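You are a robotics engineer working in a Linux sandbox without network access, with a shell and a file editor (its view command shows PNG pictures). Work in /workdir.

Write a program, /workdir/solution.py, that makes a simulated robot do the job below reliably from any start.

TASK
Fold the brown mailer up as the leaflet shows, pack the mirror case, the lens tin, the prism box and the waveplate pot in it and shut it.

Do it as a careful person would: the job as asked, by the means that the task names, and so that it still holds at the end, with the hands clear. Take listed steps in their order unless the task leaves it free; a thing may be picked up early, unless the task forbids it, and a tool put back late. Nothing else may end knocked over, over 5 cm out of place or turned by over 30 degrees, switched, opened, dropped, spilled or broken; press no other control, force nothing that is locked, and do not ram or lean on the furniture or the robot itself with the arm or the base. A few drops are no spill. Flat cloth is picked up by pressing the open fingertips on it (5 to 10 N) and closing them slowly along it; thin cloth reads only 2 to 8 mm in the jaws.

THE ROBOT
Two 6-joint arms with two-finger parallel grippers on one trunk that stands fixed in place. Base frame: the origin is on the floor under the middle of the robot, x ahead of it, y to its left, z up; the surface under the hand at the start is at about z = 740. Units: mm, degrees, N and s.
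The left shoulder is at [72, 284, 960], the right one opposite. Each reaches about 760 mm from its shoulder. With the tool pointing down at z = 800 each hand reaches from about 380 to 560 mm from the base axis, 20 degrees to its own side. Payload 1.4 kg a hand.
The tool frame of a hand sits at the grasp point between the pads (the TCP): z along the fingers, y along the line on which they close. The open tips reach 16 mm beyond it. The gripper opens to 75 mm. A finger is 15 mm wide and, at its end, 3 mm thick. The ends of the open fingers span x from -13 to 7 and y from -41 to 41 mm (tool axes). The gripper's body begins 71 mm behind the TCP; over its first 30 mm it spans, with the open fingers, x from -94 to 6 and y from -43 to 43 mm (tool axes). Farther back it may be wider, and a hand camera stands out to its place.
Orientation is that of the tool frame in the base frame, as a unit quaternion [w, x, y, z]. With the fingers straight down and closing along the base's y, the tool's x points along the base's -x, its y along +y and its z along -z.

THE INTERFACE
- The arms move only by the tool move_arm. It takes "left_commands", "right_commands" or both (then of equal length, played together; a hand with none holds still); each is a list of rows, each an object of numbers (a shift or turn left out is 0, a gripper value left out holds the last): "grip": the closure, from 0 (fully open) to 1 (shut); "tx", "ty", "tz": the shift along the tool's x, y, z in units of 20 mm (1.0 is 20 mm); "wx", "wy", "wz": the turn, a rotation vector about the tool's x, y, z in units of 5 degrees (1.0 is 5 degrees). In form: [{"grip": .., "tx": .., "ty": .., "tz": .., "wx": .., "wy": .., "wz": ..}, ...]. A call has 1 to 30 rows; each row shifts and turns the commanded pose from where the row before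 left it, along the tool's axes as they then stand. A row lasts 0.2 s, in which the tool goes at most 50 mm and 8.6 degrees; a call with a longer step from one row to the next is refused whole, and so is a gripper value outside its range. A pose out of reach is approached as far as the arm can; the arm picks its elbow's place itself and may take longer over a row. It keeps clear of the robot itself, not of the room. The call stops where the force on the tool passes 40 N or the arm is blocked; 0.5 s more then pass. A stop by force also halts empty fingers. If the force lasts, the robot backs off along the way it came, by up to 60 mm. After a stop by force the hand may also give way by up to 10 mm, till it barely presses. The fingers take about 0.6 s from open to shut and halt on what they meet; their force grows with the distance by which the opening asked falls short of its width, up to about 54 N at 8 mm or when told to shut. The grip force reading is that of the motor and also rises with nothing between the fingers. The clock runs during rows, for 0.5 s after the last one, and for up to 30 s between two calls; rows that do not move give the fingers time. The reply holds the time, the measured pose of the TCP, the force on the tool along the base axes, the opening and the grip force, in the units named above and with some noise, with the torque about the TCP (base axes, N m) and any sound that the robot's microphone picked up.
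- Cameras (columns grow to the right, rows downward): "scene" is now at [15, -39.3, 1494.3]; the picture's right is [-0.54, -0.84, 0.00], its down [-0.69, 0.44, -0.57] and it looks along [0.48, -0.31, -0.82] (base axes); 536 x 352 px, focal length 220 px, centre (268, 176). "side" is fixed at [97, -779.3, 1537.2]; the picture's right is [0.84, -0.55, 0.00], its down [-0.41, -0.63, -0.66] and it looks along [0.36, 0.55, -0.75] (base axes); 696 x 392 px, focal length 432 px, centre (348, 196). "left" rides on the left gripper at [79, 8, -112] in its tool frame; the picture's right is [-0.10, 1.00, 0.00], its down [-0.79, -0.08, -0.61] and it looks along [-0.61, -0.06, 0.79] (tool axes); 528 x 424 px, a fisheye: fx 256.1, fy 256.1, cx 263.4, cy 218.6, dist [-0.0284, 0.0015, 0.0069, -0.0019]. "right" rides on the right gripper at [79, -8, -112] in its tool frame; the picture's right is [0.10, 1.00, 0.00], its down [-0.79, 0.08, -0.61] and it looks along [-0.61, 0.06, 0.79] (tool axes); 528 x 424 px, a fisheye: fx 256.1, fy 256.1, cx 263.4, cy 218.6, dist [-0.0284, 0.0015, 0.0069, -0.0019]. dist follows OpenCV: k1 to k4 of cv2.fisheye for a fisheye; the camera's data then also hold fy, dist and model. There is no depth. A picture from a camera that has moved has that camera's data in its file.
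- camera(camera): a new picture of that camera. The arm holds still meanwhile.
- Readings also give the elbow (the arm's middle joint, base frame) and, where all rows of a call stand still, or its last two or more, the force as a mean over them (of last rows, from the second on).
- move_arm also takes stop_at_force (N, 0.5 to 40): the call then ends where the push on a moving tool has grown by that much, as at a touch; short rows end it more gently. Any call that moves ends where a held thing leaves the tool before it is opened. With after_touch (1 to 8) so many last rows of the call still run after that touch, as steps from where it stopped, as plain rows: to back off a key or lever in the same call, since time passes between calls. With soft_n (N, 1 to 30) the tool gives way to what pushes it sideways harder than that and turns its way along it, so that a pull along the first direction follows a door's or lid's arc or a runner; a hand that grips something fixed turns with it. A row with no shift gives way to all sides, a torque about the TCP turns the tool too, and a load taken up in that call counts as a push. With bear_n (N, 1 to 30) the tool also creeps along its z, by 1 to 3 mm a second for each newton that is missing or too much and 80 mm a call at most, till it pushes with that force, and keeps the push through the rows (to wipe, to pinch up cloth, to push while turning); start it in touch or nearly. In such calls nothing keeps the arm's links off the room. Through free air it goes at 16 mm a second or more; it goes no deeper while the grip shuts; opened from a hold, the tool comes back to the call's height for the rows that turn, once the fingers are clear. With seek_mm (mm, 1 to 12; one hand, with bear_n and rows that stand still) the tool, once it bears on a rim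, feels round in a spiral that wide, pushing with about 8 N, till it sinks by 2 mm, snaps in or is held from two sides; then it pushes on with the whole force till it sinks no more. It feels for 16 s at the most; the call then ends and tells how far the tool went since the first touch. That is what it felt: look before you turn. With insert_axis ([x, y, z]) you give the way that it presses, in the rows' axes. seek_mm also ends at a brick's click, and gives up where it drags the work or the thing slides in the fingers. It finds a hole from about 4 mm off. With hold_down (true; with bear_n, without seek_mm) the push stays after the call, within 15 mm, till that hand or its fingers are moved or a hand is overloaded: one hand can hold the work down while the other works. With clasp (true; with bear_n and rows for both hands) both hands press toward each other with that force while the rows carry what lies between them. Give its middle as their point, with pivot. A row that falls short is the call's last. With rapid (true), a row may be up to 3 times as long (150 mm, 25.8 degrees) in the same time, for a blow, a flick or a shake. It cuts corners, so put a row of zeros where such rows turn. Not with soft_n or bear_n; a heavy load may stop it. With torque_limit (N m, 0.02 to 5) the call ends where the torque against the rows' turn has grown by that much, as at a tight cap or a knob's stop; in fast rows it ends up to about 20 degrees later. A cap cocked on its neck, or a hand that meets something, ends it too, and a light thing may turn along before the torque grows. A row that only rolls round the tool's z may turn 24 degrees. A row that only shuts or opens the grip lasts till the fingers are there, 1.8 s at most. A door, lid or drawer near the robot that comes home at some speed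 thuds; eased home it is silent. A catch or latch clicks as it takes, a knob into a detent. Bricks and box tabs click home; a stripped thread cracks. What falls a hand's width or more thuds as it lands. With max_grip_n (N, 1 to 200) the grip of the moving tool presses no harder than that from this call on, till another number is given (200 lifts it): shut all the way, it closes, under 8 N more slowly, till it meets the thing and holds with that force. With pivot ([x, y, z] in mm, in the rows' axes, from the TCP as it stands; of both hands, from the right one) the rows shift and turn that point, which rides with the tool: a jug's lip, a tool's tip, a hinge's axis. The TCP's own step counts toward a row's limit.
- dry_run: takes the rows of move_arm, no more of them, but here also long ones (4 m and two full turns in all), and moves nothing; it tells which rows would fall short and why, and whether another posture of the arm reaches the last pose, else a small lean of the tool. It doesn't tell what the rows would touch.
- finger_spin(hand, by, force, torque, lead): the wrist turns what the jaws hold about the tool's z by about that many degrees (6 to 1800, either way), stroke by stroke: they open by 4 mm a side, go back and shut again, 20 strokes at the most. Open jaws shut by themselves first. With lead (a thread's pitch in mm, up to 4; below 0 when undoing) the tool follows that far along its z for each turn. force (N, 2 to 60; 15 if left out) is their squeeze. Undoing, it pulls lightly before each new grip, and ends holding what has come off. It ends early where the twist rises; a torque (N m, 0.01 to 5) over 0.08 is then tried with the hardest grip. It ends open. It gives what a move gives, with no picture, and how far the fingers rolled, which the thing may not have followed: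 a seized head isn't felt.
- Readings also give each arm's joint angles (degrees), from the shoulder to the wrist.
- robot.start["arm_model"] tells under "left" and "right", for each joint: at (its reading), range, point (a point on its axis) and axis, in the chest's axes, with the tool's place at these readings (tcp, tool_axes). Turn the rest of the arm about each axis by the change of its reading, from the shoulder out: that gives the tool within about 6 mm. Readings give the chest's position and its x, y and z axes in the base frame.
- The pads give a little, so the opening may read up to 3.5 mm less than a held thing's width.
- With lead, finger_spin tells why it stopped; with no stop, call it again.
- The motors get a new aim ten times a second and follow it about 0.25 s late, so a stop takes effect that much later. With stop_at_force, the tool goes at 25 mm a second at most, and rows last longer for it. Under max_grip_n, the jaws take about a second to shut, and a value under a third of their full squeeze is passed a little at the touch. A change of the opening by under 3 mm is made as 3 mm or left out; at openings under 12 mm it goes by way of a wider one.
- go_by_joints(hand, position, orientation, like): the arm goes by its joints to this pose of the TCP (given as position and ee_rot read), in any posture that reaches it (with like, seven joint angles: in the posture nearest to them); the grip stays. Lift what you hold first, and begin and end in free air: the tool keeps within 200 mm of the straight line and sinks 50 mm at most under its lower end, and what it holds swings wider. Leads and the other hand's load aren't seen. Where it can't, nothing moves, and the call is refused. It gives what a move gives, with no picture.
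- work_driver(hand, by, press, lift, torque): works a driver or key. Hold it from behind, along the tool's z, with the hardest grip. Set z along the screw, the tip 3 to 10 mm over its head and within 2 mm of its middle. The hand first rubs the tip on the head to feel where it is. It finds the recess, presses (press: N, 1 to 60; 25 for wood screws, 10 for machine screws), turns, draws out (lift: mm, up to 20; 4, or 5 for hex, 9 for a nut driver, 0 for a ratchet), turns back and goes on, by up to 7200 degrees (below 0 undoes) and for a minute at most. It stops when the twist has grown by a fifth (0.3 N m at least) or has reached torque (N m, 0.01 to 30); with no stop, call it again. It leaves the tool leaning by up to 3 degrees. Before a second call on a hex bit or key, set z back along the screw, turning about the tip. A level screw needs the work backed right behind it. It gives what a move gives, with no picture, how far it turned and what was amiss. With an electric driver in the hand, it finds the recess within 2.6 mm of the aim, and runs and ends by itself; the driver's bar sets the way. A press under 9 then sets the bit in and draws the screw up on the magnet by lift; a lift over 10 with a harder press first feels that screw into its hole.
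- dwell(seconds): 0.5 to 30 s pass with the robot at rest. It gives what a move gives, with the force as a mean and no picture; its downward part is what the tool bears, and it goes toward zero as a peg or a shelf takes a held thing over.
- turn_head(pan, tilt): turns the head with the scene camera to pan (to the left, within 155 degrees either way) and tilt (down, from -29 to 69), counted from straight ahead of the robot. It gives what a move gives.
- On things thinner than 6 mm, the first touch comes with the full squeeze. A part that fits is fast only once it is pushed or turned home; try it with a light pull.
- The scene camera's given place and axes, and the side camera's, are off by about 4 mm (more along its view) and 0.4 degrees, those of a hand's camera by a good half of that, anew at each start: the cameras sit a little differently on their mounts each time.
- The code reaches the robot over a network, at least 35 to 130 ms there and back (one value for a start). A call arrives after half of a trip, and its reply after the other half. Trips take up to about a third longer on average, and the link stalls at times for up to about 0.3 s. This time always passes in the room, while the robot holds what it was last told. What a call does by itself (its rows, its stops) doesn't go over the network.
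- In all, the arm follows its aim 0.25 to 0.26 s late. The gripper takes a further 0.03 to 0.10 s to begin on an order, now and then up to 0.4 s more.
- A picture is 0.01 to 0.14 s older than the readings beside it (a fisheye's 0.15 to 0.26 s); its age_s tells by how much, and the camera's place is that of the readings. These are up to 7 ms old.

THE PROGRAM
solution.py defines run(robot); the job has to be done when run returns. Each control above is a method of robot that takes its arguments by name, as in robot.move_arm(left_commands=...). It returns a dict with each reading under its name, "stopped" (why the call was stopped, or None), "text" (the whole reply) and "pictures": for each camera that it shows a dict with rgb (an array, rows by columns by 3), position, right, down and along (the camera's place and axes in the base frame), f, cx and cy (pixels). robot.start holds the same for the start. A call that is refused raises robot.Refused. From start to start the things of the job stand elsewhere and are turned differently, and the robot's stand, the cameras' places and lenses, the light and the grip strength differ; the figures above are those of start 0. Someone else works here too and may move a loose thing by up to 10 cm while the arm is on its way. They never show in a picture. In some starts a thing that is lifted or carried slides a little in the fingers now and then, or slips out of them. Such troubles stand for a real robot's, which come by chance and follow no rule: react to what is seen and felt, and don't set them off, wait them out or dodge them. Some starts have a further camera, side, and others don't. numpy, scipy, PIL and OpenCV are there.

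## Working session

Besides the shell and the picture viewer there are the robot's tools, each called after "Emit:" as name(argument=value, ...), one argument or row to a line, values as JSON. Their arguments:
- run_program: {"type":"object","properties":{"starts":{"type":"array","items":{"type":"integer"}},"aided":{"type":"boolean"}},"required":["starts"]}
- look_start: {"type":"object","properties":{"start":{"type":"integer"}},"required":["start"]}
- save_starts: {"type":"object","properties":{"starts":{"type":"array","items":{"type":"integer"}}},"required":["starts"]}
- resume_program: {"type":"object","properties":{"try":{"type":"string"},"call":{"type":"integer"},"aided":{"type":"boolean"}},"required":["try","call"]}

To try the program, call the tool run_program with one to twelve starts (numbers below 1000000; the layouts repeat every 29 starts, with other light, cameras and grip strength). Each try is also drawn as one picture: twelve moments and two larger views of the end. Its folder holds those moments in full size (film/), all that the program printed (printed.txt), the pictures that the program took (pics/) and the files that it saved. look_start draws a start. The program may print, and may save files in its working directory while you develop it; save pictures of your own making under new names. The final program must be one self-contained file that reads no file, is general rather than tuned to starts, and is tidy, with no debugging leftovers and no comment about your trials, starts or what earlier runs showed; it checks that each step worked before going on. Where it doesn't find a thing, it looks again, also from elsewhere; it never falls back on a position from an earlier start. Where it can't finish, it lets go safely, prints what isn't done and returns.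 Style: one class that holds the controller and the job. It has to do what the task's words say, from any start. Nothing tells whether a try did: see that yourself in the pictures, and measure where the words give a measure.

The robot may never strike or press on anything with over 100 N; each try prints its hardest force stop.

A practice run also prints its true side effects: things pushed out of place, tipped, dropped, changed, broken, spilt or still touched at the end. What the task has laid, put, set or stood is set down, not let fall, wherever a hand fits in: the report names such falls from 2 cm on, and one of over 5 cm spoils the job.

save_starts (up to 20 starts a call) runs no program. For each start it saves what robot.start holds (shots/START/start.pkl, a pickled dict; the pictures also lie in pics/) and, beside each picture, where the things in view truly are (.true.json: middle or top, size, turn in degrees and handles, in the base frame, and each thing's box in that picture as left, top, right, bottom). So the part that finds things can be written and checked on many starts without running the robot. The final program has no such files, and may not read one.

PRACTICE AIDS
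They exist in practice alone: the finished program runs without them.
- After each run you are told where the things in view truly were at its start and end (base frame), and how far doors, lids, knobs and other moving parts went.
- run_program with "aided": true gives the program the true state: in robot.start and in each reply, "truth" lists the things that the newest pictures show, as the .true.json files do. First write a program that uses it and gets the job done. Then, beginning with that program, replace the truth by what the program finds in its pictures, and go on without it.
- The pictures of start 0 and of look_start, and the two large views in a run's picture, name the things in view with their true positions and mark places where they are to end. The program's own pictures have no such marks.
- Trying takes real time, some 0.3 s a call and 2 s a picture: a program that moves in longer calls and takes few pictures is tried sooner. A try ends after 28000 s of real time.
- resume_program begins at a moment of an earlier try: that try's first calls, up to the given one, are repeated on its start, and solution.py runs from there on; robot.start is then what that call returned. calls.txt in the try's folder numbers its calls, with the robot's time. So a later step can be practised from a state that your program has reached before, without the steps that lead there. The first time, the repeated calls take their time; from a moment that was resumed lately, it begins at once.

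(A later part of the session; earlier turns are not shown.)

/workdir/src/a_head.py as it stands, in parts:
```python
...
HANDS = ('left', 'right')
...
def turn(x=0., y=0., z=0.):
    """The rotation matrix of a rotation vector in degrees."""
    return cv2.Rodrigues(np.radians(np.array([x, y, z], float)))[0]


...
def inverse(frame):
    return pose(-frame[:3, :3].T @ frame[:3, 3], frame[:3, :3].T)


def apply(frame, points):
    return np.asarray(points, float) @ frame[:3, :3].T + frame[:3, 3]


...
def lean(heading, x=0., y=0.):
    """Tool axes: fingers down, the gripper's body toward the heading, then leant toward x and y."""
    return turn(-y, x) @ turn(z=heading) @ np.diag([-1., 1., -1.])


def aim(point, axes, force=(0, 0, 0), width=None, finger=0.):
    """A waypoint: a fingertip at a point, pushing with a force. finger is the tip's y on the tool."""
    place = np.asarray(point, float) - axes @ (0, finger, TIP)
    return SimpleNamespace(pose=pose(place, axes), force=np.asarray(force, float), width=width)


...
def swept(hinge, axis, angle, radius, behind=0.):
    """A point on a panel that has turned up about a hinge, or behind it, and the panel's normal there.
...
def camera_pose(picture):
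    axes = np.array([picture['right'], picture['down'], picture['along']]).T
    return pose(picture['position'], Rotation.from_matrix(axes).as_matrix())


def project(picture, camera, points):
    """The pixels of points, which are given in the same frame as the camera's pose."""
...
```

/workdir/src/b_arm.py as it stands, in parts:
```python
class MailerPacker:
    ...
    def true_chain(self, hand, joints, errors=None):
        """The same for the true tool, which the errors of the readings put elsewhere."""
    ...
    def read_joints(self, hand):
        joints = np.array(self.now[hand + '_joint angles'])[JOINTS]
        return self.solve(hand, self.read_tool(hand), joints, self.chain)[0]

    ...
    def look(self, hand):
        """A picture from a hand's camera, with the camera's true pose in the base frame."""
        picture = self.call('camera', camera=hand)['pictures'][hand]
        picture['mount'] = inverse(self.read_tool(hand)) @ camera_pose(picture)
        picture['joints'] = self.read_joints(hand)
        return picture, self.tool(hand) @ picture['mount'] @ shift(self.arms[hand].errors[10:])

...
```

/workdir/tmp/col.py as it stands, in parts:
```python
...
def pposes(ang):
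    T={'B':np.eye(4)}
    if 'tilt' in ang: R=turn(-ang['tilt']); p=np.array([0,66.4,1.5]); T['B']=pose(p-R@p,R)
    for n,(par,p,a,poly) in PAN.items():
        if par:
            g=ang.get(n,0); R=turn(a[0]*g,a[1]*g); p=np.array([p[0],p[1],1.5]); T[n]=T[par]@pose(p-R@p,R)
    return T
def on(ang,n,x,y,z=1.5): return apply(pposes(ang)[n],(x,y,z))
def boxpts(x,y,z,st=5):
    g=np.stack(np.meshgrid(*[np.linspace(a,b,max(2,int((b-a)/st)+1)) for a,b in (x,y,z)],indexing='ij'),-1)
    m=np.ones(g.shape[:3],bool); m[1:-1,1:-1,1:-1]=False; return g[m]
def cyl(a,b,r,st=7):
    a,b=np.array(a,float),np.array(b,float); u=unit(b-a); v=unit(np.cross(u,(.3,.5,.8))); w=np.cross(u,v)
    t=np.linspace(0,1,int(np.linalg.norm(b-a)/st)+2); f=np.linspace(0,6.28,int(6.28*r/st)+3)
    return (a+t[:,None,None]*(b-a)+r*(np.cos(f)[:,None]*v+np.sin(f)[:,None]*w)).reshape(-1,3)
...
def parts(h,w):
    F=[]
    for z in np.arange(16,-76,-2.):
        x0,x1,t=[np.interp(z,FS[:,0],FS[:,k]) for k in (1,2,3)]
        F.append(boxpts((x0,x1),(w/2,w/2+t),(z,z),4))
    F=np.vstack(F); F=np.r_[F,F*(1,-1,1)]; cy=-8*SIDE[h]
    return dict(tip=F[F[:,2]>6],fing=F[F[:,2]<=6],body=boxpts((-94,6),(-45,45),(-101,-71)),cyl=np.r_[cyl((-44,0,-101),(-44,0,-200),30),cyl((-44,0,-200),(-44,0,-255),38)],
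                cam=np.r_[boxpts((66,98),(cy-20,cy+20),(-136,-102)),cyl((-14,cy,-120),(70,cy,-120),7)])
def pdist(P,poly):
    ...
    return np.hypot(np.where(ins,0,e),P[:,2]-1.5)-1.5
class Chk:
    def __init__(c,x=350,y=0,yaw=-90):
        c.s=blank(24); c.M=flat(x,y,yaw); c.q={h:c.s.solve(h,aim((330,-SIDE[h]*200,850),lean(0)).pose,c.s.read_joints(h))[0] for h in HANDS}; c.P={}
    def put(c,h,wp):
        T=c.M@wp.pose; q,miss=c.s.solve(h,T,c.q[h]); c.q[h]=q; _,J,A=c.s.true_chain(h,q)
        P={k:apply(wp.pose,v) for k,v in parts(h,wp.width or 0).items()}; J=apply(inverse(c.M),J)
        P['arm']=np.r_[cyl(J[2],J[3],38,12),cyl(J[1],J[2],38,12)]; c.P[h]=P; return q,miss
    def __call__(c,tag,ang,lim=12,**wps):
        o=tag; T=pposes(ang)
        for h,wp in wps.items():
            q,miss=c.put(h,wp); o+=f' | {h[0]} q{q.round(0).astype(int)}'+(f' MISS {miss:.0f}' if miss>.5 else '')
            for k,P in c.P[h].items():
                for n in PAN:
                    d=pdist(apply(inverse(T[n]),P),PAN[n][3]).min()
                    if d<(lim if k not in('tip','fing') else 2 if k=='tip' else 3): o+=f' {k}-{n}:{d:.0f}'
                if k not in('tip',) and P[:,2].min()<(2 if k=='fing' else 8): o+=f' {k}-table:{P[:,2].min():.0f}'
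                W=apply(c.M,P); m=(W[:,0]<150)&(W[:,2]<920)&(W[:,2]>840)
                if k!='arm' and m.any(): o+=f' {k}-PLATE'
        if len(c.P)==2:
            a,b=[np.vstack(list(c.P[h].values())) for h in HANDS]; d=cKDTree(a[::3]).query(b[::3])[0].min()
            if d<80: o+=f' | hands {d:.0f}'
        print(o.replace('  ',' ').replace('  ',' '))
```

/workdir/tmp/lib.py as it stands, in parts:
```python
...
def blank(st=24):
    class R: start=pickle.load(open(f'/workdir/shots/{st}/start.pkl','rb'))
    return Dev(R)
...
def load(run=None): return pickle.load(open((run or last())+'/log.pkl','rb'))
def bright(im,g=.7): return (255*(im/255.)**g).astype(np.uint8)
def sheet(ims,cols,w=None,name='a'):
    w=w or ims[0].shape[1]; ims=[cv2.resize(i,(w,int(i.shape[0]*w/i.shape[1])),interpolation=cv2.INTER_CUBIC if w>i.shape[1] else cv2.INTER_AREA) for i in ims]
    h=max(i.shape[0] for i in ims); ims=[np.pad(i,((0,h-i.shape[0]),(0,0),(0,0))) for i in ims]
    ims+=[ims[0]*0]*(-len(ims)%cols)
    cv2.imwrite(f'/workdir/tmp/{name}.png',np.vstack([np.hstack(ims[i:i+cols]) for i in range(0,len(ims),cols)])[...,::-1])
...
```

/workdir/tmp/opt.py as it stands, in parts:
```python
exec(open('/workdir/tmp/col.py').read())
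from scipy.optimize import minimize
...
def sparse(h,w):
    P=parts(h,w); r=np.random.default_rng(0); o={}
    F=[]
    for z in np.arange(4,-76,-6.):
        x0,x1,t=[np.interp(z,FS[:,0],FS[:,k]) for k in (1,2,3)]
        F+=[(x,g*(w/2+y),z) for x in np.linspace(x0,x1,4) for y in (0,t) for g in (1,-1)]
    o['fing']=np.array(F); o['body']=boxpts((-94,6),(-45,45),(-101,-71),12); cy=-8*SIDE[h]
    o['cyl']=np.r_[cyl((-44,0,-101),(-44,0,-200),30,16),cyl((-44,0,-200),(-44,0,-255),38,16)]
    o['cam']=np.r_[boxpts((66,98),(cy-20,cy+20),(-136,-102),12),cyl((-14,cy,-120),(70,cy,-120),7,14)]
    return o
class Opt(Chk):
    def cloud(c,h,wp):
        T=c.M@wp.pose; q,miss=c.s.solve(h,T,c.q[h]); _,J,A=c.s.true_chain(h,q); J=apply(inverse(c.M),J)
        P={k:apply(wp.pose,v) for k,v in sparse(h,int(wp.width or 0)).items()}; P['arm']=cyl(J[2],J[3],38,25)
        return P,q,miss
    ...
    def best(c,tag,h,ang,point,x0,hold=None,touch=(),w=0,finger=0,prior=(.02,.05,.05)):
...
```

```bash
cd /workdir; head -c 3500 runs/049_start24/printed.txt; ls runs/049_start24/pics | tail -8; python3 - <<'E'
exec(open('tmp/lib.py').read())
import glob
fs=sorted(glob.glob('runs/049_start24/pics/*.png'))
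fs=[fs[i] for i in (-13,-12,-3,-2,-1)]+sorted(glob.glob('runs/049_start24/film/*.png'))[-1:]
ims=[cv2.imread(f)[...,::-1] for f in fs]
sheet([bright(i[:i.shape[0]*7//8,i.shape[1]//8:i.shape[1]*7//8]) for i in ims],3,520)
E
```

```text
T #162 d=-1,1,0 FW=89 BW=88 LFE=90 RFE=90 LBE=90 RBE=90 LO=90 LT=82 LI=97 RO=88 RT=98 RI=11 | r [101 -4 51] e[-0 -2 -5] F[-1 0 2] w56
I #163 d=-1,1,0 FW=89 BW=88 LFE=90 RFE=90 LBE=90 RBE=90 LO=90 LT=82 LI=97 RO=89 RT=98 RI=51 | r [89 -2 17] e[-4 1 3] F[ 1 -1 2] w40
   >> 164 stopped in row 3 (right hand): the held thing left the tool; the commanded pose is now the measured one
pinch #168 d=-1,1,0 FW=88 BW=88 LFE=90 RFE=90 LBE=90 RBE=90 LO=90 LT=82 LI=97 RO=90 RT=73 RI=107 | r [104 -1 16] e[-0 2 -0] F[-1 1 0] w9
drag #169 d=0,1,0 FW=88 BW=88 LFE=90 RFE=90 LBE=90 RBE=90 LO=90 LT=82 LI=97 RO=90 RT=74 RI=106 | r [103 1 17] e[-2 4 9] F[ 0 -3 19] w9
rolled #178 d=2,3,1 FW=89 BW=88 LFE=90 RFE=90 LBE=90 RBE=90 LO=90 LT=82 LI=97 RO=90 RT=78 RI=102
== state b24c call 178
wing 0 #185 d=0,0,0 FW=89 BW=91 LFE=90 RFE=90 LBE=90 RBE=90 LO=90 LT=82 LI=97 RO=90 RT=79 RI=101 RW=10 | r [134 61 102] e[-0 -5 -2] F[ 0 4 -1] w0
wing 30 #187 d=0,0,0 FW=89 BW=91 LFE=90 RFE=90 LBE=90 RBE=90 LO=90 LT=82 LI=97 RO=90 RT=79 RI=100 RW=41 | r [132 40 103] e[-0 -4 -1] F[2 3 1] w0
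wing 60 #189 d=0,0,0 FW=89 BW=91 LFE=90 RFE=90 LBE=90 RBE=90 LO=90 LT=82 LI=97 RO=90 RT=79 RI=100 RW=73 | r [117 25 103] e[-2 -7 -1] F[ 3 2 -0] w0
wing 90 #191 d=0,0,0 FW=89 BW=91 LFE=90 RFE=90 LBE=90 RBE=90 LO=90 LT=82 LI=97 RO=90 RT=79 RI=100 RW=104 | r [ 95 27 105] e[-5 -3 1] F[ 2 3 -1] w0
wing 120 #193 d=0,0,0 FW=89 BW=91 LFE=90 RFE=90 LBE=90 RBE=90 LO=90 LT=82 LI=97 RO=90 RT=79 RI=100 RW=134 | r [ 78 39 108] e[-3 1 4] F[ 2 3 -1] w0
wing 150 #195 d=0,0,0 FW=89 BW=91 LID=-3 LFE=90 RFE=90 LBE=90 RBE=90 LO=90 LT=82 LI=97 RO=90 RT=80 RI=100 RW=167 | r [ 66 60 106] e[-0 6 2] F[ 1 0 -1] w0
wing 168 #197 d=0,0,0 FW=89 BW=91 LID=-7 LFE=90 RFE=90 LBE=90 RBE=90 LO=90 LT=82 LI=97 RO=90 RT=80 RI=100 RW=172 | r [ 61 72 107] e[1 5 3] F[-0 1 -2] w0
wing max #199 d=0,0,0 FW=89 BW=91 LID=-7 LFE=90 RFE=90 LBE=90 RBE=90 LO=90 LT=82 LI=97 RO=90 RT=80 RI=100 RW=172 | r [ 61 72 108] e[1 5 4] F[ 0 -1 -1] w0
wing rest #201 d=0,0,0 FW=89 BW=87 LID=-7 LFE=90 RFE=90 LBE=90 RBE=90 LO=90 LT=82 LI=97 RO=90 RT=80 RI=100 RW=103
== state b24d call 203
   >> 209 heard: click, click
wing 0 #210 d=-2,0,0 FW=89 BW=91 LFE=90 RFE=90 LBE=90 RBE=90 LO=90 LT=83 LI=97 RO=90 RT=80 RI=99 LW=14 RW=103 | l [134 61 101] e[-1 -5 -3] F[ 0 5 -1] w0
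wing 30 #212 d=-2,0,0 FW=89 BW=91 LFE=90 RFE=90 LBE=90 RBE=90 LO=90 LT=83 LI=97 RO=90 RT=80 RI=99 LW=44 RW=103 | l [132 39 100] e[ 0 -5 -4] F[2 3 0] w0
wing 60 #214 d=-2,0,0 FW=89 BW=91 LFE=90 RFE=90 LBE=90 RBE=90 LO=90 LT=83 LI=97 RO=90 RT=80 RI=99 LW=73 RW=103 | l [116 24 101] e[-3 -8 -3] F[ 2 3 -2] w0
wing 90 #216 d=-2,0,0 FW=89 BW=91 LFE=90 RFE=90 LBE=90 RBE=90 LO=90 LT=83 LI=97 RO=90 RT=80 RI=99 LW=102 RW=103 | l [ 95 27 104] e[-5 -3 -0] F[ 3 2 -1] w0
wing 120 #218 d=-2,0,0 FW=89 BW=91 LID=-2 LFE=90 RFE=90 LBE=90 RBE=90 LO=90 LT=83 LI=97 RO=90 RT=80 RI=99 LW=131 RW=103 | l [ 78 38 106] e[-3 0 2] F[ 3 -0 0] w0
wing 150 #220 d=-2,0,0 FW=89 BW=91 LID=-4 LFE=90 RFE=90 LBE=90 RBE=90 LO=90 LT=83 LI=97 RO=90 RT=80 RI=99 LW=168 RW=103 | l [ 67 59 105] e[1 5 1] F[ 1 -0 -0] w0
wing 168 #222 d=-2,0,0 FW=89 BW=85 LID=-8 LFE=90 RFE=90 LBE=90 RBE=90 LO=90 LT=83 LI=97 RO=90 RT=80 RI=99 LW=172 RW=103 | l [ 61 70 105] e[1 3 1] F[ 1 -0 -2] w0
wing max #224 d=-2,0,0 FW=90 BW=85 LID=-8 LFE=90 RFE=90 LBE=90 RBE=90 LO=90 LT=83 LI=97 RO=90 RT=80 RI=99 LW=172 RW=103 | l [ 62 70 105] e[1 3 1] F[-0 -1 -1] w0
wing rest #226 d=-2,0,0 FW=90 BW=89 LID=-8 LFE=90 RFE=90 LBE=90 RBE=90 LO=90 LT=83 LI=97 RO=90 RT=80 RI=99 LW=273_scene.json
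273_scene.png
275_scene.json
275_scene.png
279_scene.json
279_scene.png
281_side.json
281_side.png
```

View /workdir/tmp/a.png

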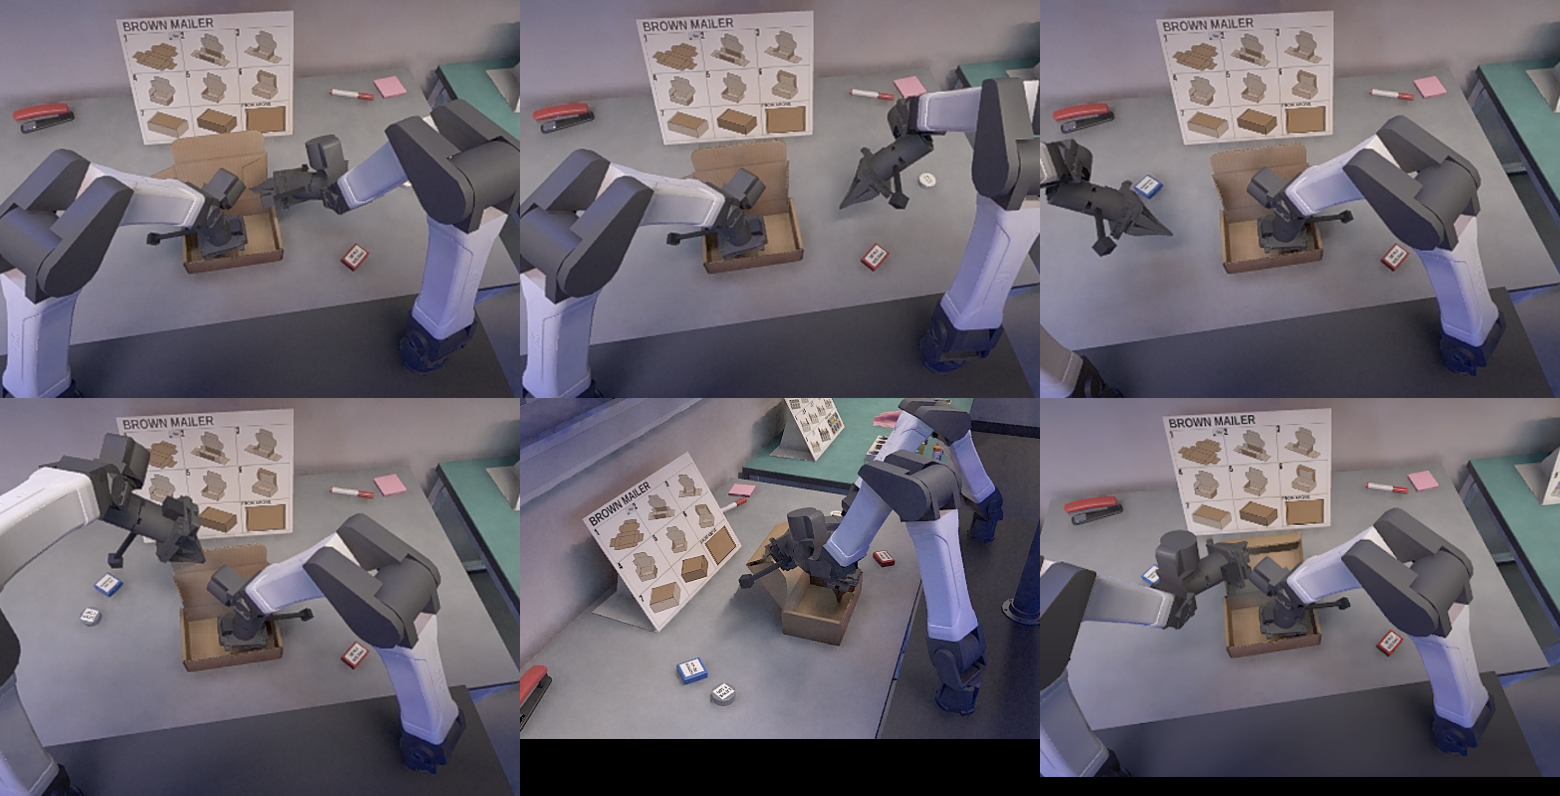

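```bash
cd /workdir; python3 - <<'E'
exec(open('tmp/lib.py').read())
for run in ('runs/048_start24','runs/049_start24'):
  for e in load(run):
    if 163<=e['call']<=172: n=e['now']; print(e['call'],n['clock'],[(n[h+'_width'],n[h+'_finger_force'],n[h+'_position'][2],n[h+'_contact_force'][2]) for h in HANDS],e['T']['brown mailer right wall top']['now'])
E
cat > tmp/t.py <<'E'
exec(open('/workdir/tmp/col.py').read())
L=load(); s=blank(24); ims=[]
for e in L:
    if e['name']=='camera' and e['call'] in (201,229,230,232):
        for k,p in e['reply']['pictures'].items():
            s.now=e['now']; im=cv2.resize(bright(p['rgb'],.55),None,fx=3,fy=3,interpolation=cv2.INTER_CUBIC); C=camera_pose(p)
            for h in HANDS:
                s.arms[h].errors=e['errors'][h]; T,J,A=s.true_chain(h,s.read_joints(h))
                for i in range(1,6):
                    a,b=(project(p,C,np.array([J[i],J[i]+50*A[i]]))*3+1).astype(int); cv2.line(im,tuple(a),tuple(b),(255,255,0),1); cv2.putText(im,str(i+1),tuple(a),0,.6,(255,0,0),2)
                for q in project(p,C,apply(T,parts(h,0)['cam'][::5]))*3+1: cv2.circle(im,tuple(q.astype(int)),1,(0,255,0),-1)
                if e['call']==230: print(h,apply(inverse(T),J).round(0),A@T[:3,:3])
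            ims.append(im[:800,300:1400] if k=='scene' else im[:800,600:1700])
sheet(ims,2,900)
E
python3 tmp/t.py
```

```text
163 408.1 [(2.1, 54.8, 789.1, 17.4), (40.5, 0.7, 774.4, 2.7)] 98.2
164 410.1 [(2.1, 54.9, 791.1, 0.2), (24.0, 1.3, 775.6, -1.3)] 79.2
165 411.0 [(2.1, 55.0, 791.2, 0.4), (24.0, 0.8, 775.5, 1.2)] 79.3
166 413.2 [(2.1, 55.3, 791.1, 0.9), (13.8, 14.4, 776.0, 0.0)] 71.3
167 414.7 [(2.1, 55.8, 791.1, 1.0), (9.3, 5.7, 775.6, -0.2)] 69.6
168 417.3 [(2.1, 55.1, 791.1, 0.5), (9.3, 5.7, 762.3, 11.9)] 83.4
169 419.8 [(2.1, 54.9, 791.1, 0.1), (25.5, 0.1, 767.7, -1.1)] 83.1
170 421.1 [(2.1, 54.7, 791.1, 1.8), (25.5, 0.0, 864.6, 0.2)] 83.1
171 422.7 [(2.1, 54.9, 791.1, 0.3), (25.5, 0.0, 903.6, 0.8)] 83.1
172 424.6 [(2.1, 55.1, 816.5, -1.6), (25.5, 0.0, 903.5, 0.3)] 83.2
163 408.1 [(2.1, 54.8, 789.3, 17.9), (40.5, 0.9, 774.2, 1.9)] 98.2
164 410.0 [(2.1, 55.2, 791.1, 0.0), (24.3, 1.4, 775.0, -0.4)] 79.7
165 410.9 [(2.1, 55.4, 789.5, 19.2), (24.3, 1.5, 775.0, 0.2)] 79.8
166 411.8 [(2.1, 54.8, 789.4, 19.2), (24.3, 0.6, 774.4, -0.1)] 81.6
167 414.1 [(2.1, 55.2, 789.3, 18.9), (13.5, 12.8, 774.9, 0.2)] 70.9
168 416.1 [(2.1, 54.7, 789.3, 17.1), (8.7, 35.8, 774.5, 0.1)] 73.4
169 418.7 [(2.1, 55.4, 789.3, 18.3), (8.7, 35.0, 770.5, 18.9)] 74.1
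170 421.2 [(2.1, 54.6, 789.3, 18.0), (24.6, 0.0, 773.0, 0.0)] 76.7
171 422.4 [(2.1, 54.7, 789.3, 19.8), (24.6, 0.0, 866.1, -1.2)] 77.1
172 424.1 [(2.1, 55.2, 789.3, 18.7), (24.6, 0.1, 902.5, -1.4)] 77.4
left [[ 212. -380. -167.]
 [ 175. -362. -187.]
 [ -38. -261. -306.]
 [ -88.  -30. -218.]
 [ -66.   33. -166.]
 [ -44.   -0. -131.]] [[ 0.8  0.   0.6]
 [ 0.6  0.4 -0.7]
 [ 0.6  0.4 -0.7]
 [ 0.6  0.4 -0.7]
 [-0.6  0.8 -0. ]
 [-0.  -0.  -1. ]]
right [[ 195.  283. -229.]
 [ 173.  266. -265.]
 [  25.  137. -441.]
 [ -52.    7. -240.]
 [ -70.  -30. -166.]
 [ -44.   -0. -131.]] [[-0.2 -0.1 -1. ]
 [-0.7  0.7  0.1]
 [-0.7  0.7  0.1]
 [-0.7  0.7  0.1]
 [ 0.7  0.7  0. ]
 [-0.  -0.   1. ]]
```

View /workdir/tmp/a.png

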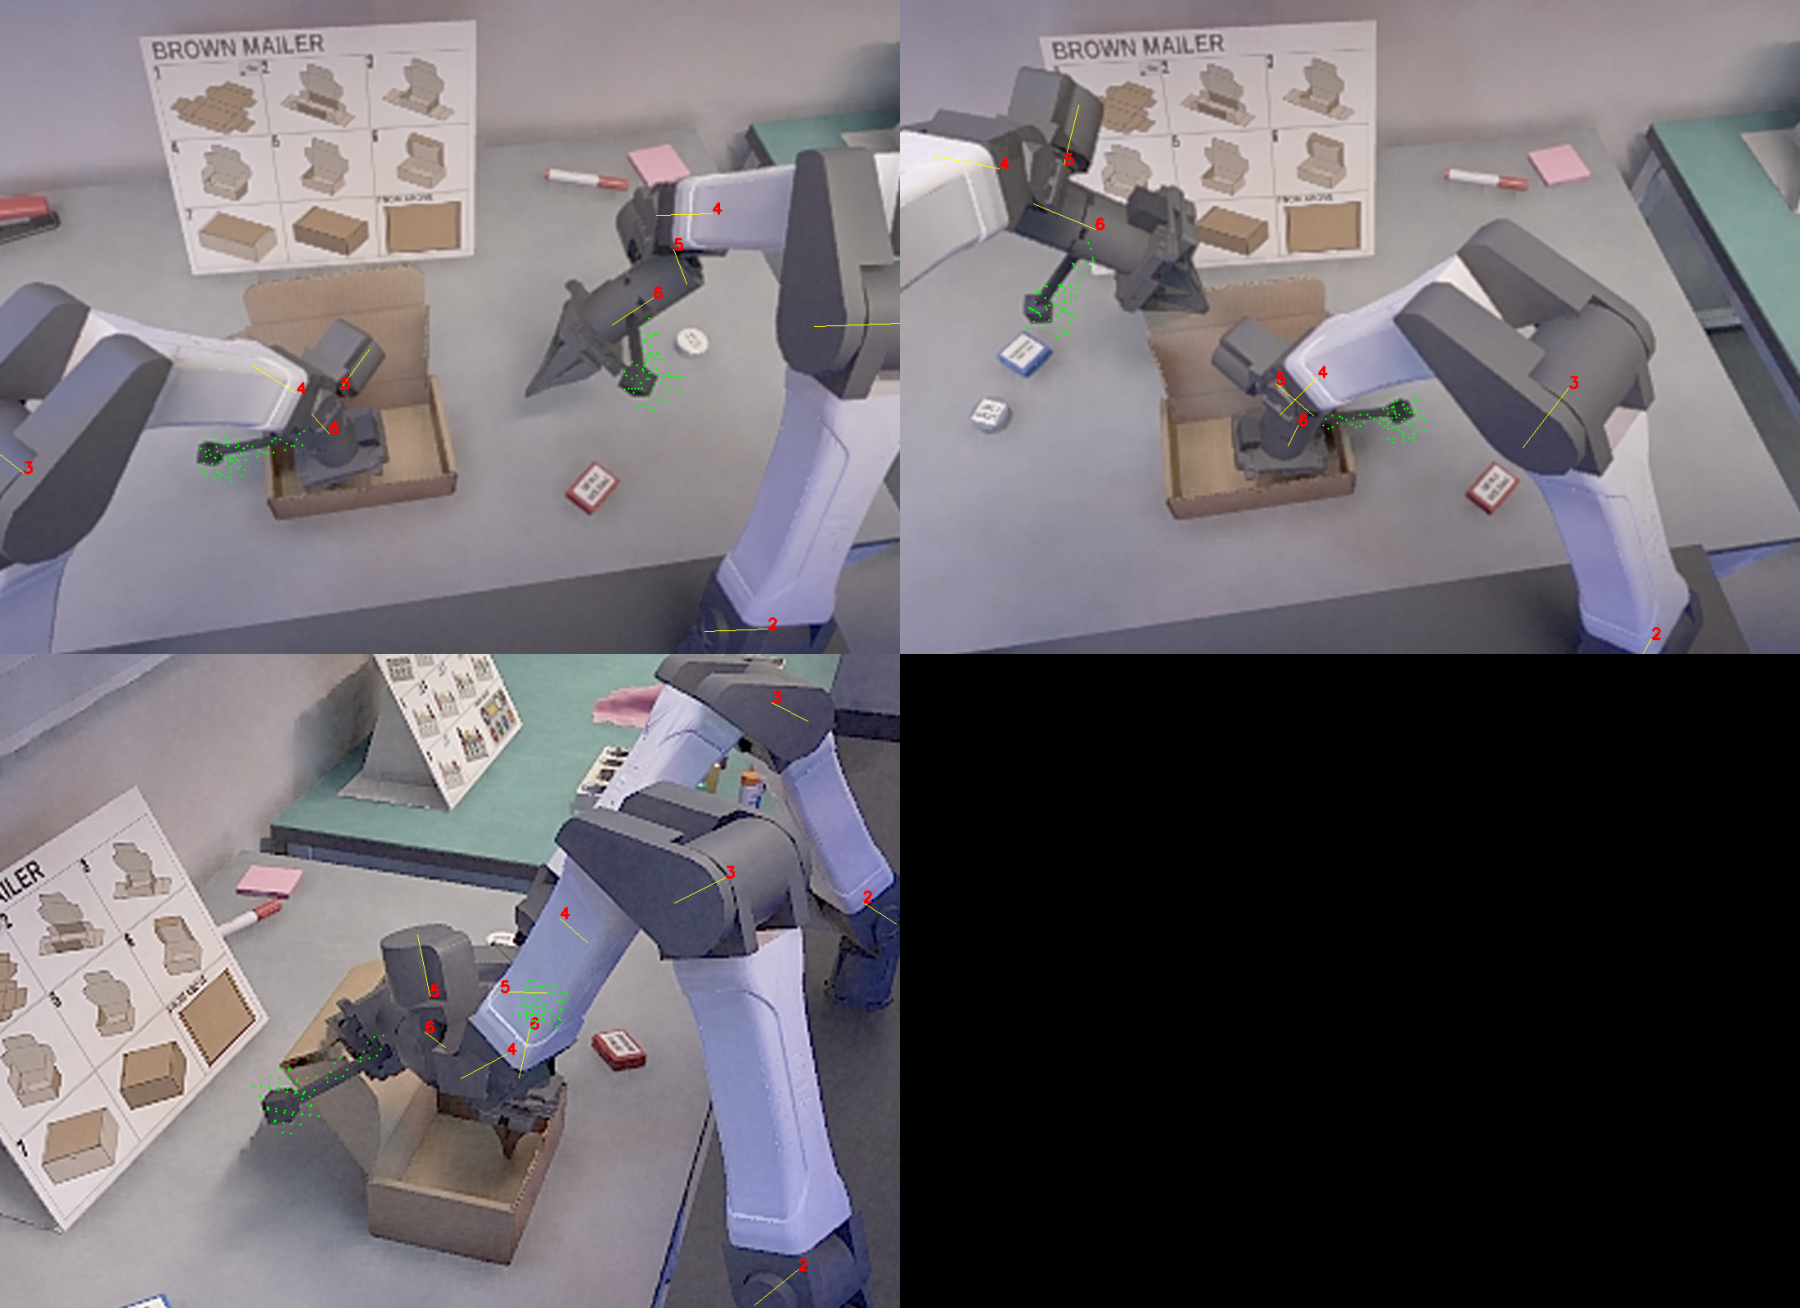

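```bash
cd /workdir; python3 - <<'E'
p='tmp/col.py'; s=open(p).read()
s=s.replace("P['arm']=np.r_[cyl(J[2],J[3],38,12),cyl(J[1],J[2],38,12)]; c.P[h]=P","P['arm']=np.r_[cyl(J[2],J[3],38,12),cyl(J[1],J[2],38,12)]; P['hous']=housing(J,A@c.M[:3,:3]); c.P[h]=P")
s=s.replace("class Chk:","def housing(J,A,st=9):\n    g=np.sign(A[4]@(J[4]-J[5])); return np.r_[cyl(J[4]-5*g*A[4],J[4]+64*g*A[4],33,st),cyl(J[4]+63*g*A[4],J[4]+64*g*A[4],15,st),cyl(J[3]-36*A[3],J[3]+36*A[3],36,st)]\nclass Chk:")
s=s.replace("boxpts((66,98),(cy-20,cy+20),(-136,-102))","boxpts((70,100),(cy-14,cy+14),(-132,-103))")
open(p,'w').write(s)
p='tmp/opt.py'; s=open(p).read()
s=s.replace("P['arm']=cyl(J[2],J[3],38,25)","P['arm']=cyl(J[2],J[3],38,25); P['hous']=housing(J,A@c.M[:3,:3],18)")
s=s.replace("boxpts((66,98),(cy-20,cy+20),(-136,-102),12)","boxpts((70,100),(cy-14,cy+14),(-132,-103),12)")
open(p,'w').write(s)
E
cat > tmp/t.py <<'E'
exec(open('/workdir/tmp/opt.py').read())
c=Opt(378,0,-90)
A=dict(FW=88,BW=88,LFE=90,RFE=90,LBE=90,RBE=90,LO=90,LT=85,LI=95,RO=90,RT=85,RI=95,LW=100,RW=100)
c('floor',A,left=aim((-42,-24,3),lean(0,-14,-4),width=0))
for w,x in ((90,(55,48,5)),(120,(40,48,-3)),(150,(22,46,-18)),(168,(13,40,-33))):
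    a=dict(A,RW=w,LID=7*np.cos(np.radians(w)))
    p=on(a,'RW',96.6+38,129+42,-3)
    c(f'w{w} {p.round(0)}',a,right=aim(p,lean(*x),width=0))
hold=aim((-105.5,-25,66.5),lean(90,-30,-5),width=0)
for L in (0,30,50,70,90): c(f'wall {L}',dict(A,LID=L,TK=100),left=hold)
for L,t in ((0,0),(-15,37),(-30,73),(-45,110),(-30,110)):
    a=dict(A,LID=L,TK=t); T=pposes(a)['TK']
    p=on(a,'TK',30,258.6+30); R=T[:3,:3]@turn(-90)@lean(180,50)
    c(f' {L} {t} {p.round(0)}',a,right=aim(p,R,width=3))
print('phase 1'); x=(50,40,10)
for L in (-20,0,20,40,60,78):
    a=dict(A,LID=L,TK=57); p=on(a,'LID',60,129+95,-4)
    x=c.best(f'L{L} {p.round(0)}','right',a,p,x,hold,touch=())
E
time python3 tmp/t.py
```

```text
floor | l q[ 42 37 109 21 82 -47] tip-B:-1 body-LW:11 hous-TK:12
w90 [101. 32. 107.] | r q[ 7 40 97 42 42 42] tip-RW:-1 | hands 73
w120 [ 81. 38. 109.] | r q[ 9 34 108 23 43 65] tip-RW:1 | hands 56
w150 [ 66. 52. 109.] | r q[ 12 27 125 -6 51 92] tip-RW:1 | hands 50
w168 [ 60. 63. 107.] | r q[ 17 24 136 -28 64 105] tip-RW:0 | hands 38
wall 0 | l q[ 18 24 120 21 63 21] tip-LO:-1 tip-LT:-1 tip-LI:1
wall 30 | l q[ 18 24 120 21 63 21] tip-LO:-1 tip-LT:-1 tip-LI:1
wall 50 | l q[ 18 24 120 21 63 21] tip-LO:-1 tip-LT:-1 tip-LI:1
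wall 70 | l q[ 18 24 120 21 63 21] tip-LO:-1 tip-LT:-1 tip-LI:1
wall 90 | l q[ 18 24 120 21 63 21] tip-LO:-1 tip-LT:-1 tip-LI:1
 0 0 [ 30. 74. 224.] | r q[ 22 29 76 52 44 -58] tip-TK:-0 fing-TK:-0
 -15 37 [ 30. 96. 216.] | r q[ 24 18 98 23 52 -61] tip-TK:-0 fing-TK:-0
 -30 73 [ 30. 118. 197.] | r q[ 25 15 117 -9 59 -68] tip-TK:-0 fing-TK:-0
 -45 110 [ 30. 137. 166.] | r q[ 26 25 130 -48 64 -77] tip-TK:-0 fing-TK:-0 fing-RW:-0
 -30 110 [ 30. 108. 180.] | r q[ 30 28 141 -72 69 -84] tip-TK:-0 fing-TK:-0 fing-RW:-0
phase 1
L-20 [ 60. 109. 150.] [65 58 3] J17973 | r q[ 11 106 28 -86 4 -116] MISS 121 tip-LID:-0 fing-LID:-1 fing-TK:-1 fing-RW:-1 arm-table:-18 hous-table:-21
L0 [ 60. 77. 159.] [50 55 23] J21953 | r q[ 14 103 28 -86 4 -116] MISS 144 tip-LID:-1 fing-LID:-1 fing-RW:2 arm-table:7 hous-table:4
L20 [ 60. 44. 156.] [60 48 22] J30967 | r q[ 16 104 28 -86 4 -116] MISS 172 tip-LID:-1 fing-LID:2 arm-table:-0 hous-table:-3
L40 [ 60. 14. 142.] [67 49 21] J40881 | r q[ 18 107 28 -86 4 -116] MISS 194 tip-LID:0 arm-table:-21 hous-table:-24
L60 [ 60. -9. 119.] [72 53 24] J51033 | r q[ 20 111 28 -86 4 -116] MISS 207 tip-LID:2 arm-B:10 arm-BW:12 arm-RBE:12 arm-RO:8 arm-table:-52 hous-table:-57
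L78 [ 60. -22. 92.] [72 43 29] J59097 | r q[ 21 115 28 -86 4 -116] MISS 209 tip-LID:0 fing-LID:3 arm-B:11 arm-BW:15 arm-RO:11 arm-table:-85 hous-table:-92
real	0m13.812s
user	0m13.617s
sys	0m0.344s
```

```bash
cd /workdir; sed -i "s/T=c.M@wp.pose; q,miss=c.s.solve(h,T,c.q\[h\]); c.q\[h\]=q/T=c.M@wp.pose; q,miss=c.s.posture(h,T); c.q[h]=q/" tmp/col.py; cat > tmp/t.py <<'E'
exec(open('/workdir/tmp/opt.py').read())
c=Opt(385,0,-90)
A=dict(FW=88,BW=88,LFE=90,RFE=90,LBE=90,RBE=90,LO=90,LT=85,LI=95,RO=90,RT=85,RI=95,LW=98,RW=98)
hold=aim((-105.5,-25,66.5),lean(90,-30,-5),width=0); c.put('left',hold)
for L,t in ((0,0),(-45,110),(-30,110)):
    a=dict(A,LID=L,TK=t); T=pposes(a)['TK']
    p=on(a,'TK',20,258.6+33); R=T[:3,:3]@turn(-90)@lean(180,45)
    c(f' {L} {t} {p.round(0)}',a,right=aim(p,R,width=3))
print('phase 1'); x=(40,50,0)
for L in (-20,0,20,40,60,75):
    a=dict(A,LID=L,TK=60); p=on(a,'TK',30,258.6+14,-4)
    x=c.best(f'L{L} {p.round(0)}','right',a,p,x,hold,touch=())
def V(L,t,r,X,hd,out):
    C,n,u=swept((X,68,64.5),(0,1,0),90+L,129.6); f=swept(C,(0,1,0),90+L+t,r,1.5)[0]
    d=f-(C-1.5*n); a=-d@u+np.sqrt((d@u)**2-d@d+75**2); b=C-1.5*n-a*u
    tilt=np.degrees(np.arctan2(b[2]-f[2],b[1]-f[1])); return aim((f+b)/2,turn(tilt)@lean(hd,out),width=75),tilt,a
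for hd,out in ((0,25),(180,20)):
  for L,t in ((40,57),(45,80),(50,100),(55,110),(62,110),(72,105)):
    wp,tilt,a=V(L,t,35,10,hd,out); c(f'V {L} {t} tilt{tilt:.0f} a{a:.0f}',dict(A,LID=L,TK=t),right=wp)
E
time python3 tmp/t.py
```

```text
 0 0 [ 20. 74. 227.] | r q[ 24 34 66 59 49 -57] tip-TK:-0 fing-TK:-0
 -45 110 [ 20. 134. 167.] | r q[ 30 25 128 -45 73 -76] tip-TK:-0 fing-TK:-0
 -30 110 [ 20. 105. 181.] | r q[ 34 28 139 -70 78 -83] tip-TK:-0 fing-TK:-0
phase 1
L-20 [ 30. 113. 199.] [34 47 8] J15 | r q[13 55 49 70 42 71] tip-TK:2
L0 [ 30. 64. 206.] [45 41 6] J5 | r q[16 42 67 64 49 64] tip-TK:2
L20 [ 30. 16. 196.] [51 35 4] J3 | r q[20 30 85 55 56 62] tip-TK:1
L40 [ 30. -26. 170.] [54 28 0] J4 | r q[ 26 21 100 45 65 65] tip-TK:1
L60 [ 30. -56. 131.] [52 20 -7] J6 | r q[ 33 14 115 33 77 73] tip-TK:2
L75 [ 30. -69. 96.] [ 51 13 -17] J7 | r q[ 40 12 125 21 90 79] tip-TK:1
V 40 57 tilt-26 a48 | r q[ 25 40 81 72 56 116] tip-LID:-1 tip-TK:-1 fing-LID:0 fing-TK:-0
V 45 80 tilt-17 a58 | r q[ 26 34 92 57 60 116] MISS 1 tip-LID:-1 tip-TK:-1 fing-LID:0 fing-TK:1
V 50 100 tilt-11 a70 | r q[ 26 33 98 48 62 116] MISS 1 tip-LID:-1 tip-TK:-1 fing-LID:1 fing-TK:1
V 55 110 tilt-7 a77 | r q[ 27 31 102 42 63 116] MISS 2 tip-LID:-1 tip-TK:1 fing-LID:1 fing-TK:2
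V 62 110 tilt-0 a77 | r q[ 28 28 111 30 66 116] MISS 2 tip-LID:-1 tip-TK:1 fing-LID:1 fing-TK:1
V 72 105 tilt10 a74 | r q[ 31 23 123 12 72 116] MISS 3 tip-LID:-1 tip-TK:-0 fing-LID:1 fing-TK:1
V 40 57 tilt-26 a48 | r q[ 34 53 49 86 59 -53] MISS 1 tip-LID:-1 tip-TK:-1 fing-TK:3
V 45 80 tilt-17 a58 | r q[ 37 43 67 69 64 -50] tip-LID:-1 tip-TK:-1
V 50 100 tilt-11 a70 | r q[ 38 40 76 59 68 -49] tip-LID:-1 tip-TK:-1 fing-TK:3 | hands 77
V 55 110 tilt-7 a77 | r q[ 39 37 82 52 70 -49] tip-LID:-1 tip-TK:1 fing-TK:2 | hands 74
V 62 110 tilt-0 a77 | r q[ 41 32 93 41 75 -47] tip-LID:-1 tip-TK:0 fing-TK:2 | hands 72
V 72 105 tilt10 a74 | r q[ 45 26 108 24 83 -46] tip-LID:-1 tip-TK:-0 fing-TK:2 | hands 66
real	0m7.822s
user	0m7.559s
sys	0m0.384s
```

```bash
cd /workdir; cat > tmp/t.py <<'E'
exec(open('/workdir/tmp/opt.py').read())
c=Opt(385,0,-90)
A=dict(FW=88,BW=88,LFE=90,RFE=90,LBE=90,RBE=90,LO=90,LT=85,LI=95,RO=90,RT=85,RI=95,LW=98,RW=98)
hold=aim((-105.5,-25,66.5),lean(90,-30,-5),width=0); c.put('left',hold)
for L,t,x in ((-20,58,(34,45,8)),(0,75,(35,35,0)),(20,85,(30,28,-8)),(40,98,(25,22,-18)),(55,108,(20,20,-26)),(72,105,(18,20,-32))):
    a=dict(A,LID=L,TK=t); p=on(a,'TK',10,258.6+35,-3)
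    c(f'L{L} {p.round(0)}',a,right=aim(p,lean(*x),width=0))
    x=c.best(f'   L{L} {p.round(0)}','right',a,p,x,hold,touch=())
E
time python3 tmp/t.py
```

```text
L-20 [ 10. 100. 215.] | r q[16 53 49 71 45 75] tip-TK:1
 L-20 [ 10. 100. 215.] [30 41 7] J19 | r q[17 52 48 73 49 80] tip-TK:1
L0 [ 10. 41. 208.] | r q[22 30 82 53 58 81] tip-TK:0
 L0 [ 10. 41. 208.] [40 30 -1] J2 | r q[23 31 77 57 63 76] tip-TK:1
L20 [ 10. -7. 184.] | r q[ 28 16 105 37 70 92] tip-TK:0
 L20 [ 10. -7. 184.] [30 24 -9] J1 | r q[ 30 17 102 41 74 93] tip-TK:1
L40 [ 10. -39. 144.] | r q[ 36 8 124 20 83 103] tip-TK:-0
 L40 [ 10. -39. 144.] [ 26 16 -25] J5 | r q[ 41 6 125 18 94 104] tip-TK:1
L55 [ 10. -51. 110.] | r q[ 42 7 136 3 92 111] tip-TK:-1 fing-TK:2
 L55 [ 10. -51. 110.] [ 28 13 -41] J23 | r q[ 51 6 141 -7 112 105] tip-TK:0
L72 [ 10. -61. 74.] | r q[ 46 12 146 -16 98 115] tip-TK:-1 fing-LID:1 fing-TK:1
 L72 [ 10. -61. 74.] [ 12 10 -41] J115 | r q[ 52 13 148 -20 112 116] MISS 3 tip-TK:0
real	0m7.195s
user	0m7.105s
sys	0m0.226s
```

```bash
cd /workdir; cat > tmp/t.py <<'E'
exec(open('/workdir/tmp/opt.py').read())
c=Opt(385,0,-90)
A=dict(FW=88,BW=88,LFE=90,RFE=90,LBE=90,RBE=90,LO=90,LT=85,LI=95,RO=90,RT=85,RI=95,LW=98,RW=98)
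hold=aim((-105.5,-25,66.5),lean(90,-30,-5),width=0); c.put('left',hold)
for L,t,out,tilt,w in ((-20,58,52,0,0),(0,75,42,0,0),(20,85,35,0,30),(40,98,28,-5,75),(55,108,25,-3,75),(62,108,25,2,75),(72,105,25,11,75)):
    a=dict(A,LID=L,TK=t); p=on(a,'TK',10,258.6+35,-.5)
    c(f'L{L} {p.round(0)}',a,right=aim(p,turn(tilt)@lean(180,out),width=w,finger=w/2+1))
    print(apply(aim(p,turn(tilt)@lean(180,out),width=w,finger=w/2+1).pose,(0,-w/2,16)))
E
time python3 tmp/t.py
```

```text
L-20 [ 10. 98. 214.] | r q[ 22 36 69 48 43 -56] tip-TK:-1 fing-TK:-1
[ 10.   99.2 213.7]
L0 [ 10. 40. 206.] | r q[ 29 26 81 48 54 -54] tip-TK:-1 fing-TK:2
[ 10.   41.2 205.7]
L20 [ 10. -6. 181.] | r q[ 33 24 88 46 61 -51] tip-LID:-1 tip-TK:-1 fing-LID:-1 fing-TK:-1
[ 10.   25.  181.4]
L40 [ 10. -37. 142.] | r q[ 35 31 84 50 65 -50] tip-TK:-1
[ 10.   38.8 135.8]
L55 [ 10. -48. 110.] | r q[ 38 31 91 43 69 -49] tip-TK:-1 fing-TK:1
[ 10.   27.7 105.6]
L62 [ 10. -53. 95.] | r q[ 40 28 100 34 72 -48] tip-TK:-1 fing-TK:1
[10.  23.1 97.7]
L72 [ 10. -58. 74.] | r q[ 43 23 112 19 79 -47] tip-LID:1 tip-TK:-1 fing-TK:1 | hands 79
[10.  16.4 88.2]
real	0m1.673s
user	0m1.624s
sys	0m0.219s
```

```bash
cd /workdir; sed -i 's/((-20,58,52,0,0),(0,75,42,0,0),(20,85,35,0,30),(40,98,28,-5,75)/((-28,58,55,5,75),(-20,58,55,5,75),(0,75,45,0,75),(20,85,35,0,75),(40,98,28,-5,75)/; /print(apply/d' tmp/t.py; python3 tmp/t.py
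```

```text
L-28 [ 10. 119. 208.] | r q[ 19 46 54 50 41 -60] tip-TK:-1 fing-TK:-1
L-20 [ 10. 98. 214.] | r q[ 20 40 63 46 41 -58] tip-TK:-1 fing-TK:-1
L0 [ 10. 40. 206.] | r q[ 25 34 71 51 50 -56] tip-TK:-1 fing-TK:1
L20 [ 10. -6. 181.] | r q[ 32 28 81 49 61 -53] tip-TK:-1
L40 [ 10. -37. 142.] | r q[ 35 31 84 50 65 -50] tip-TK:-1
L55 [ 10. -48. 110.] | r q[ 38 31 91 43 69 -49] tip-TK:-1 fing-TK:1
L62 [ 10. -53. 95.] | r q[ 40 28 100 34 72 -48] tip-TK:-1 fing-TK:1
L72 [ 10. -58. 74.] | r q[ 43 23 112 19 79 -47] tip-LID:1 tip-TK:-1 fing-TK:1 | hands 79
```

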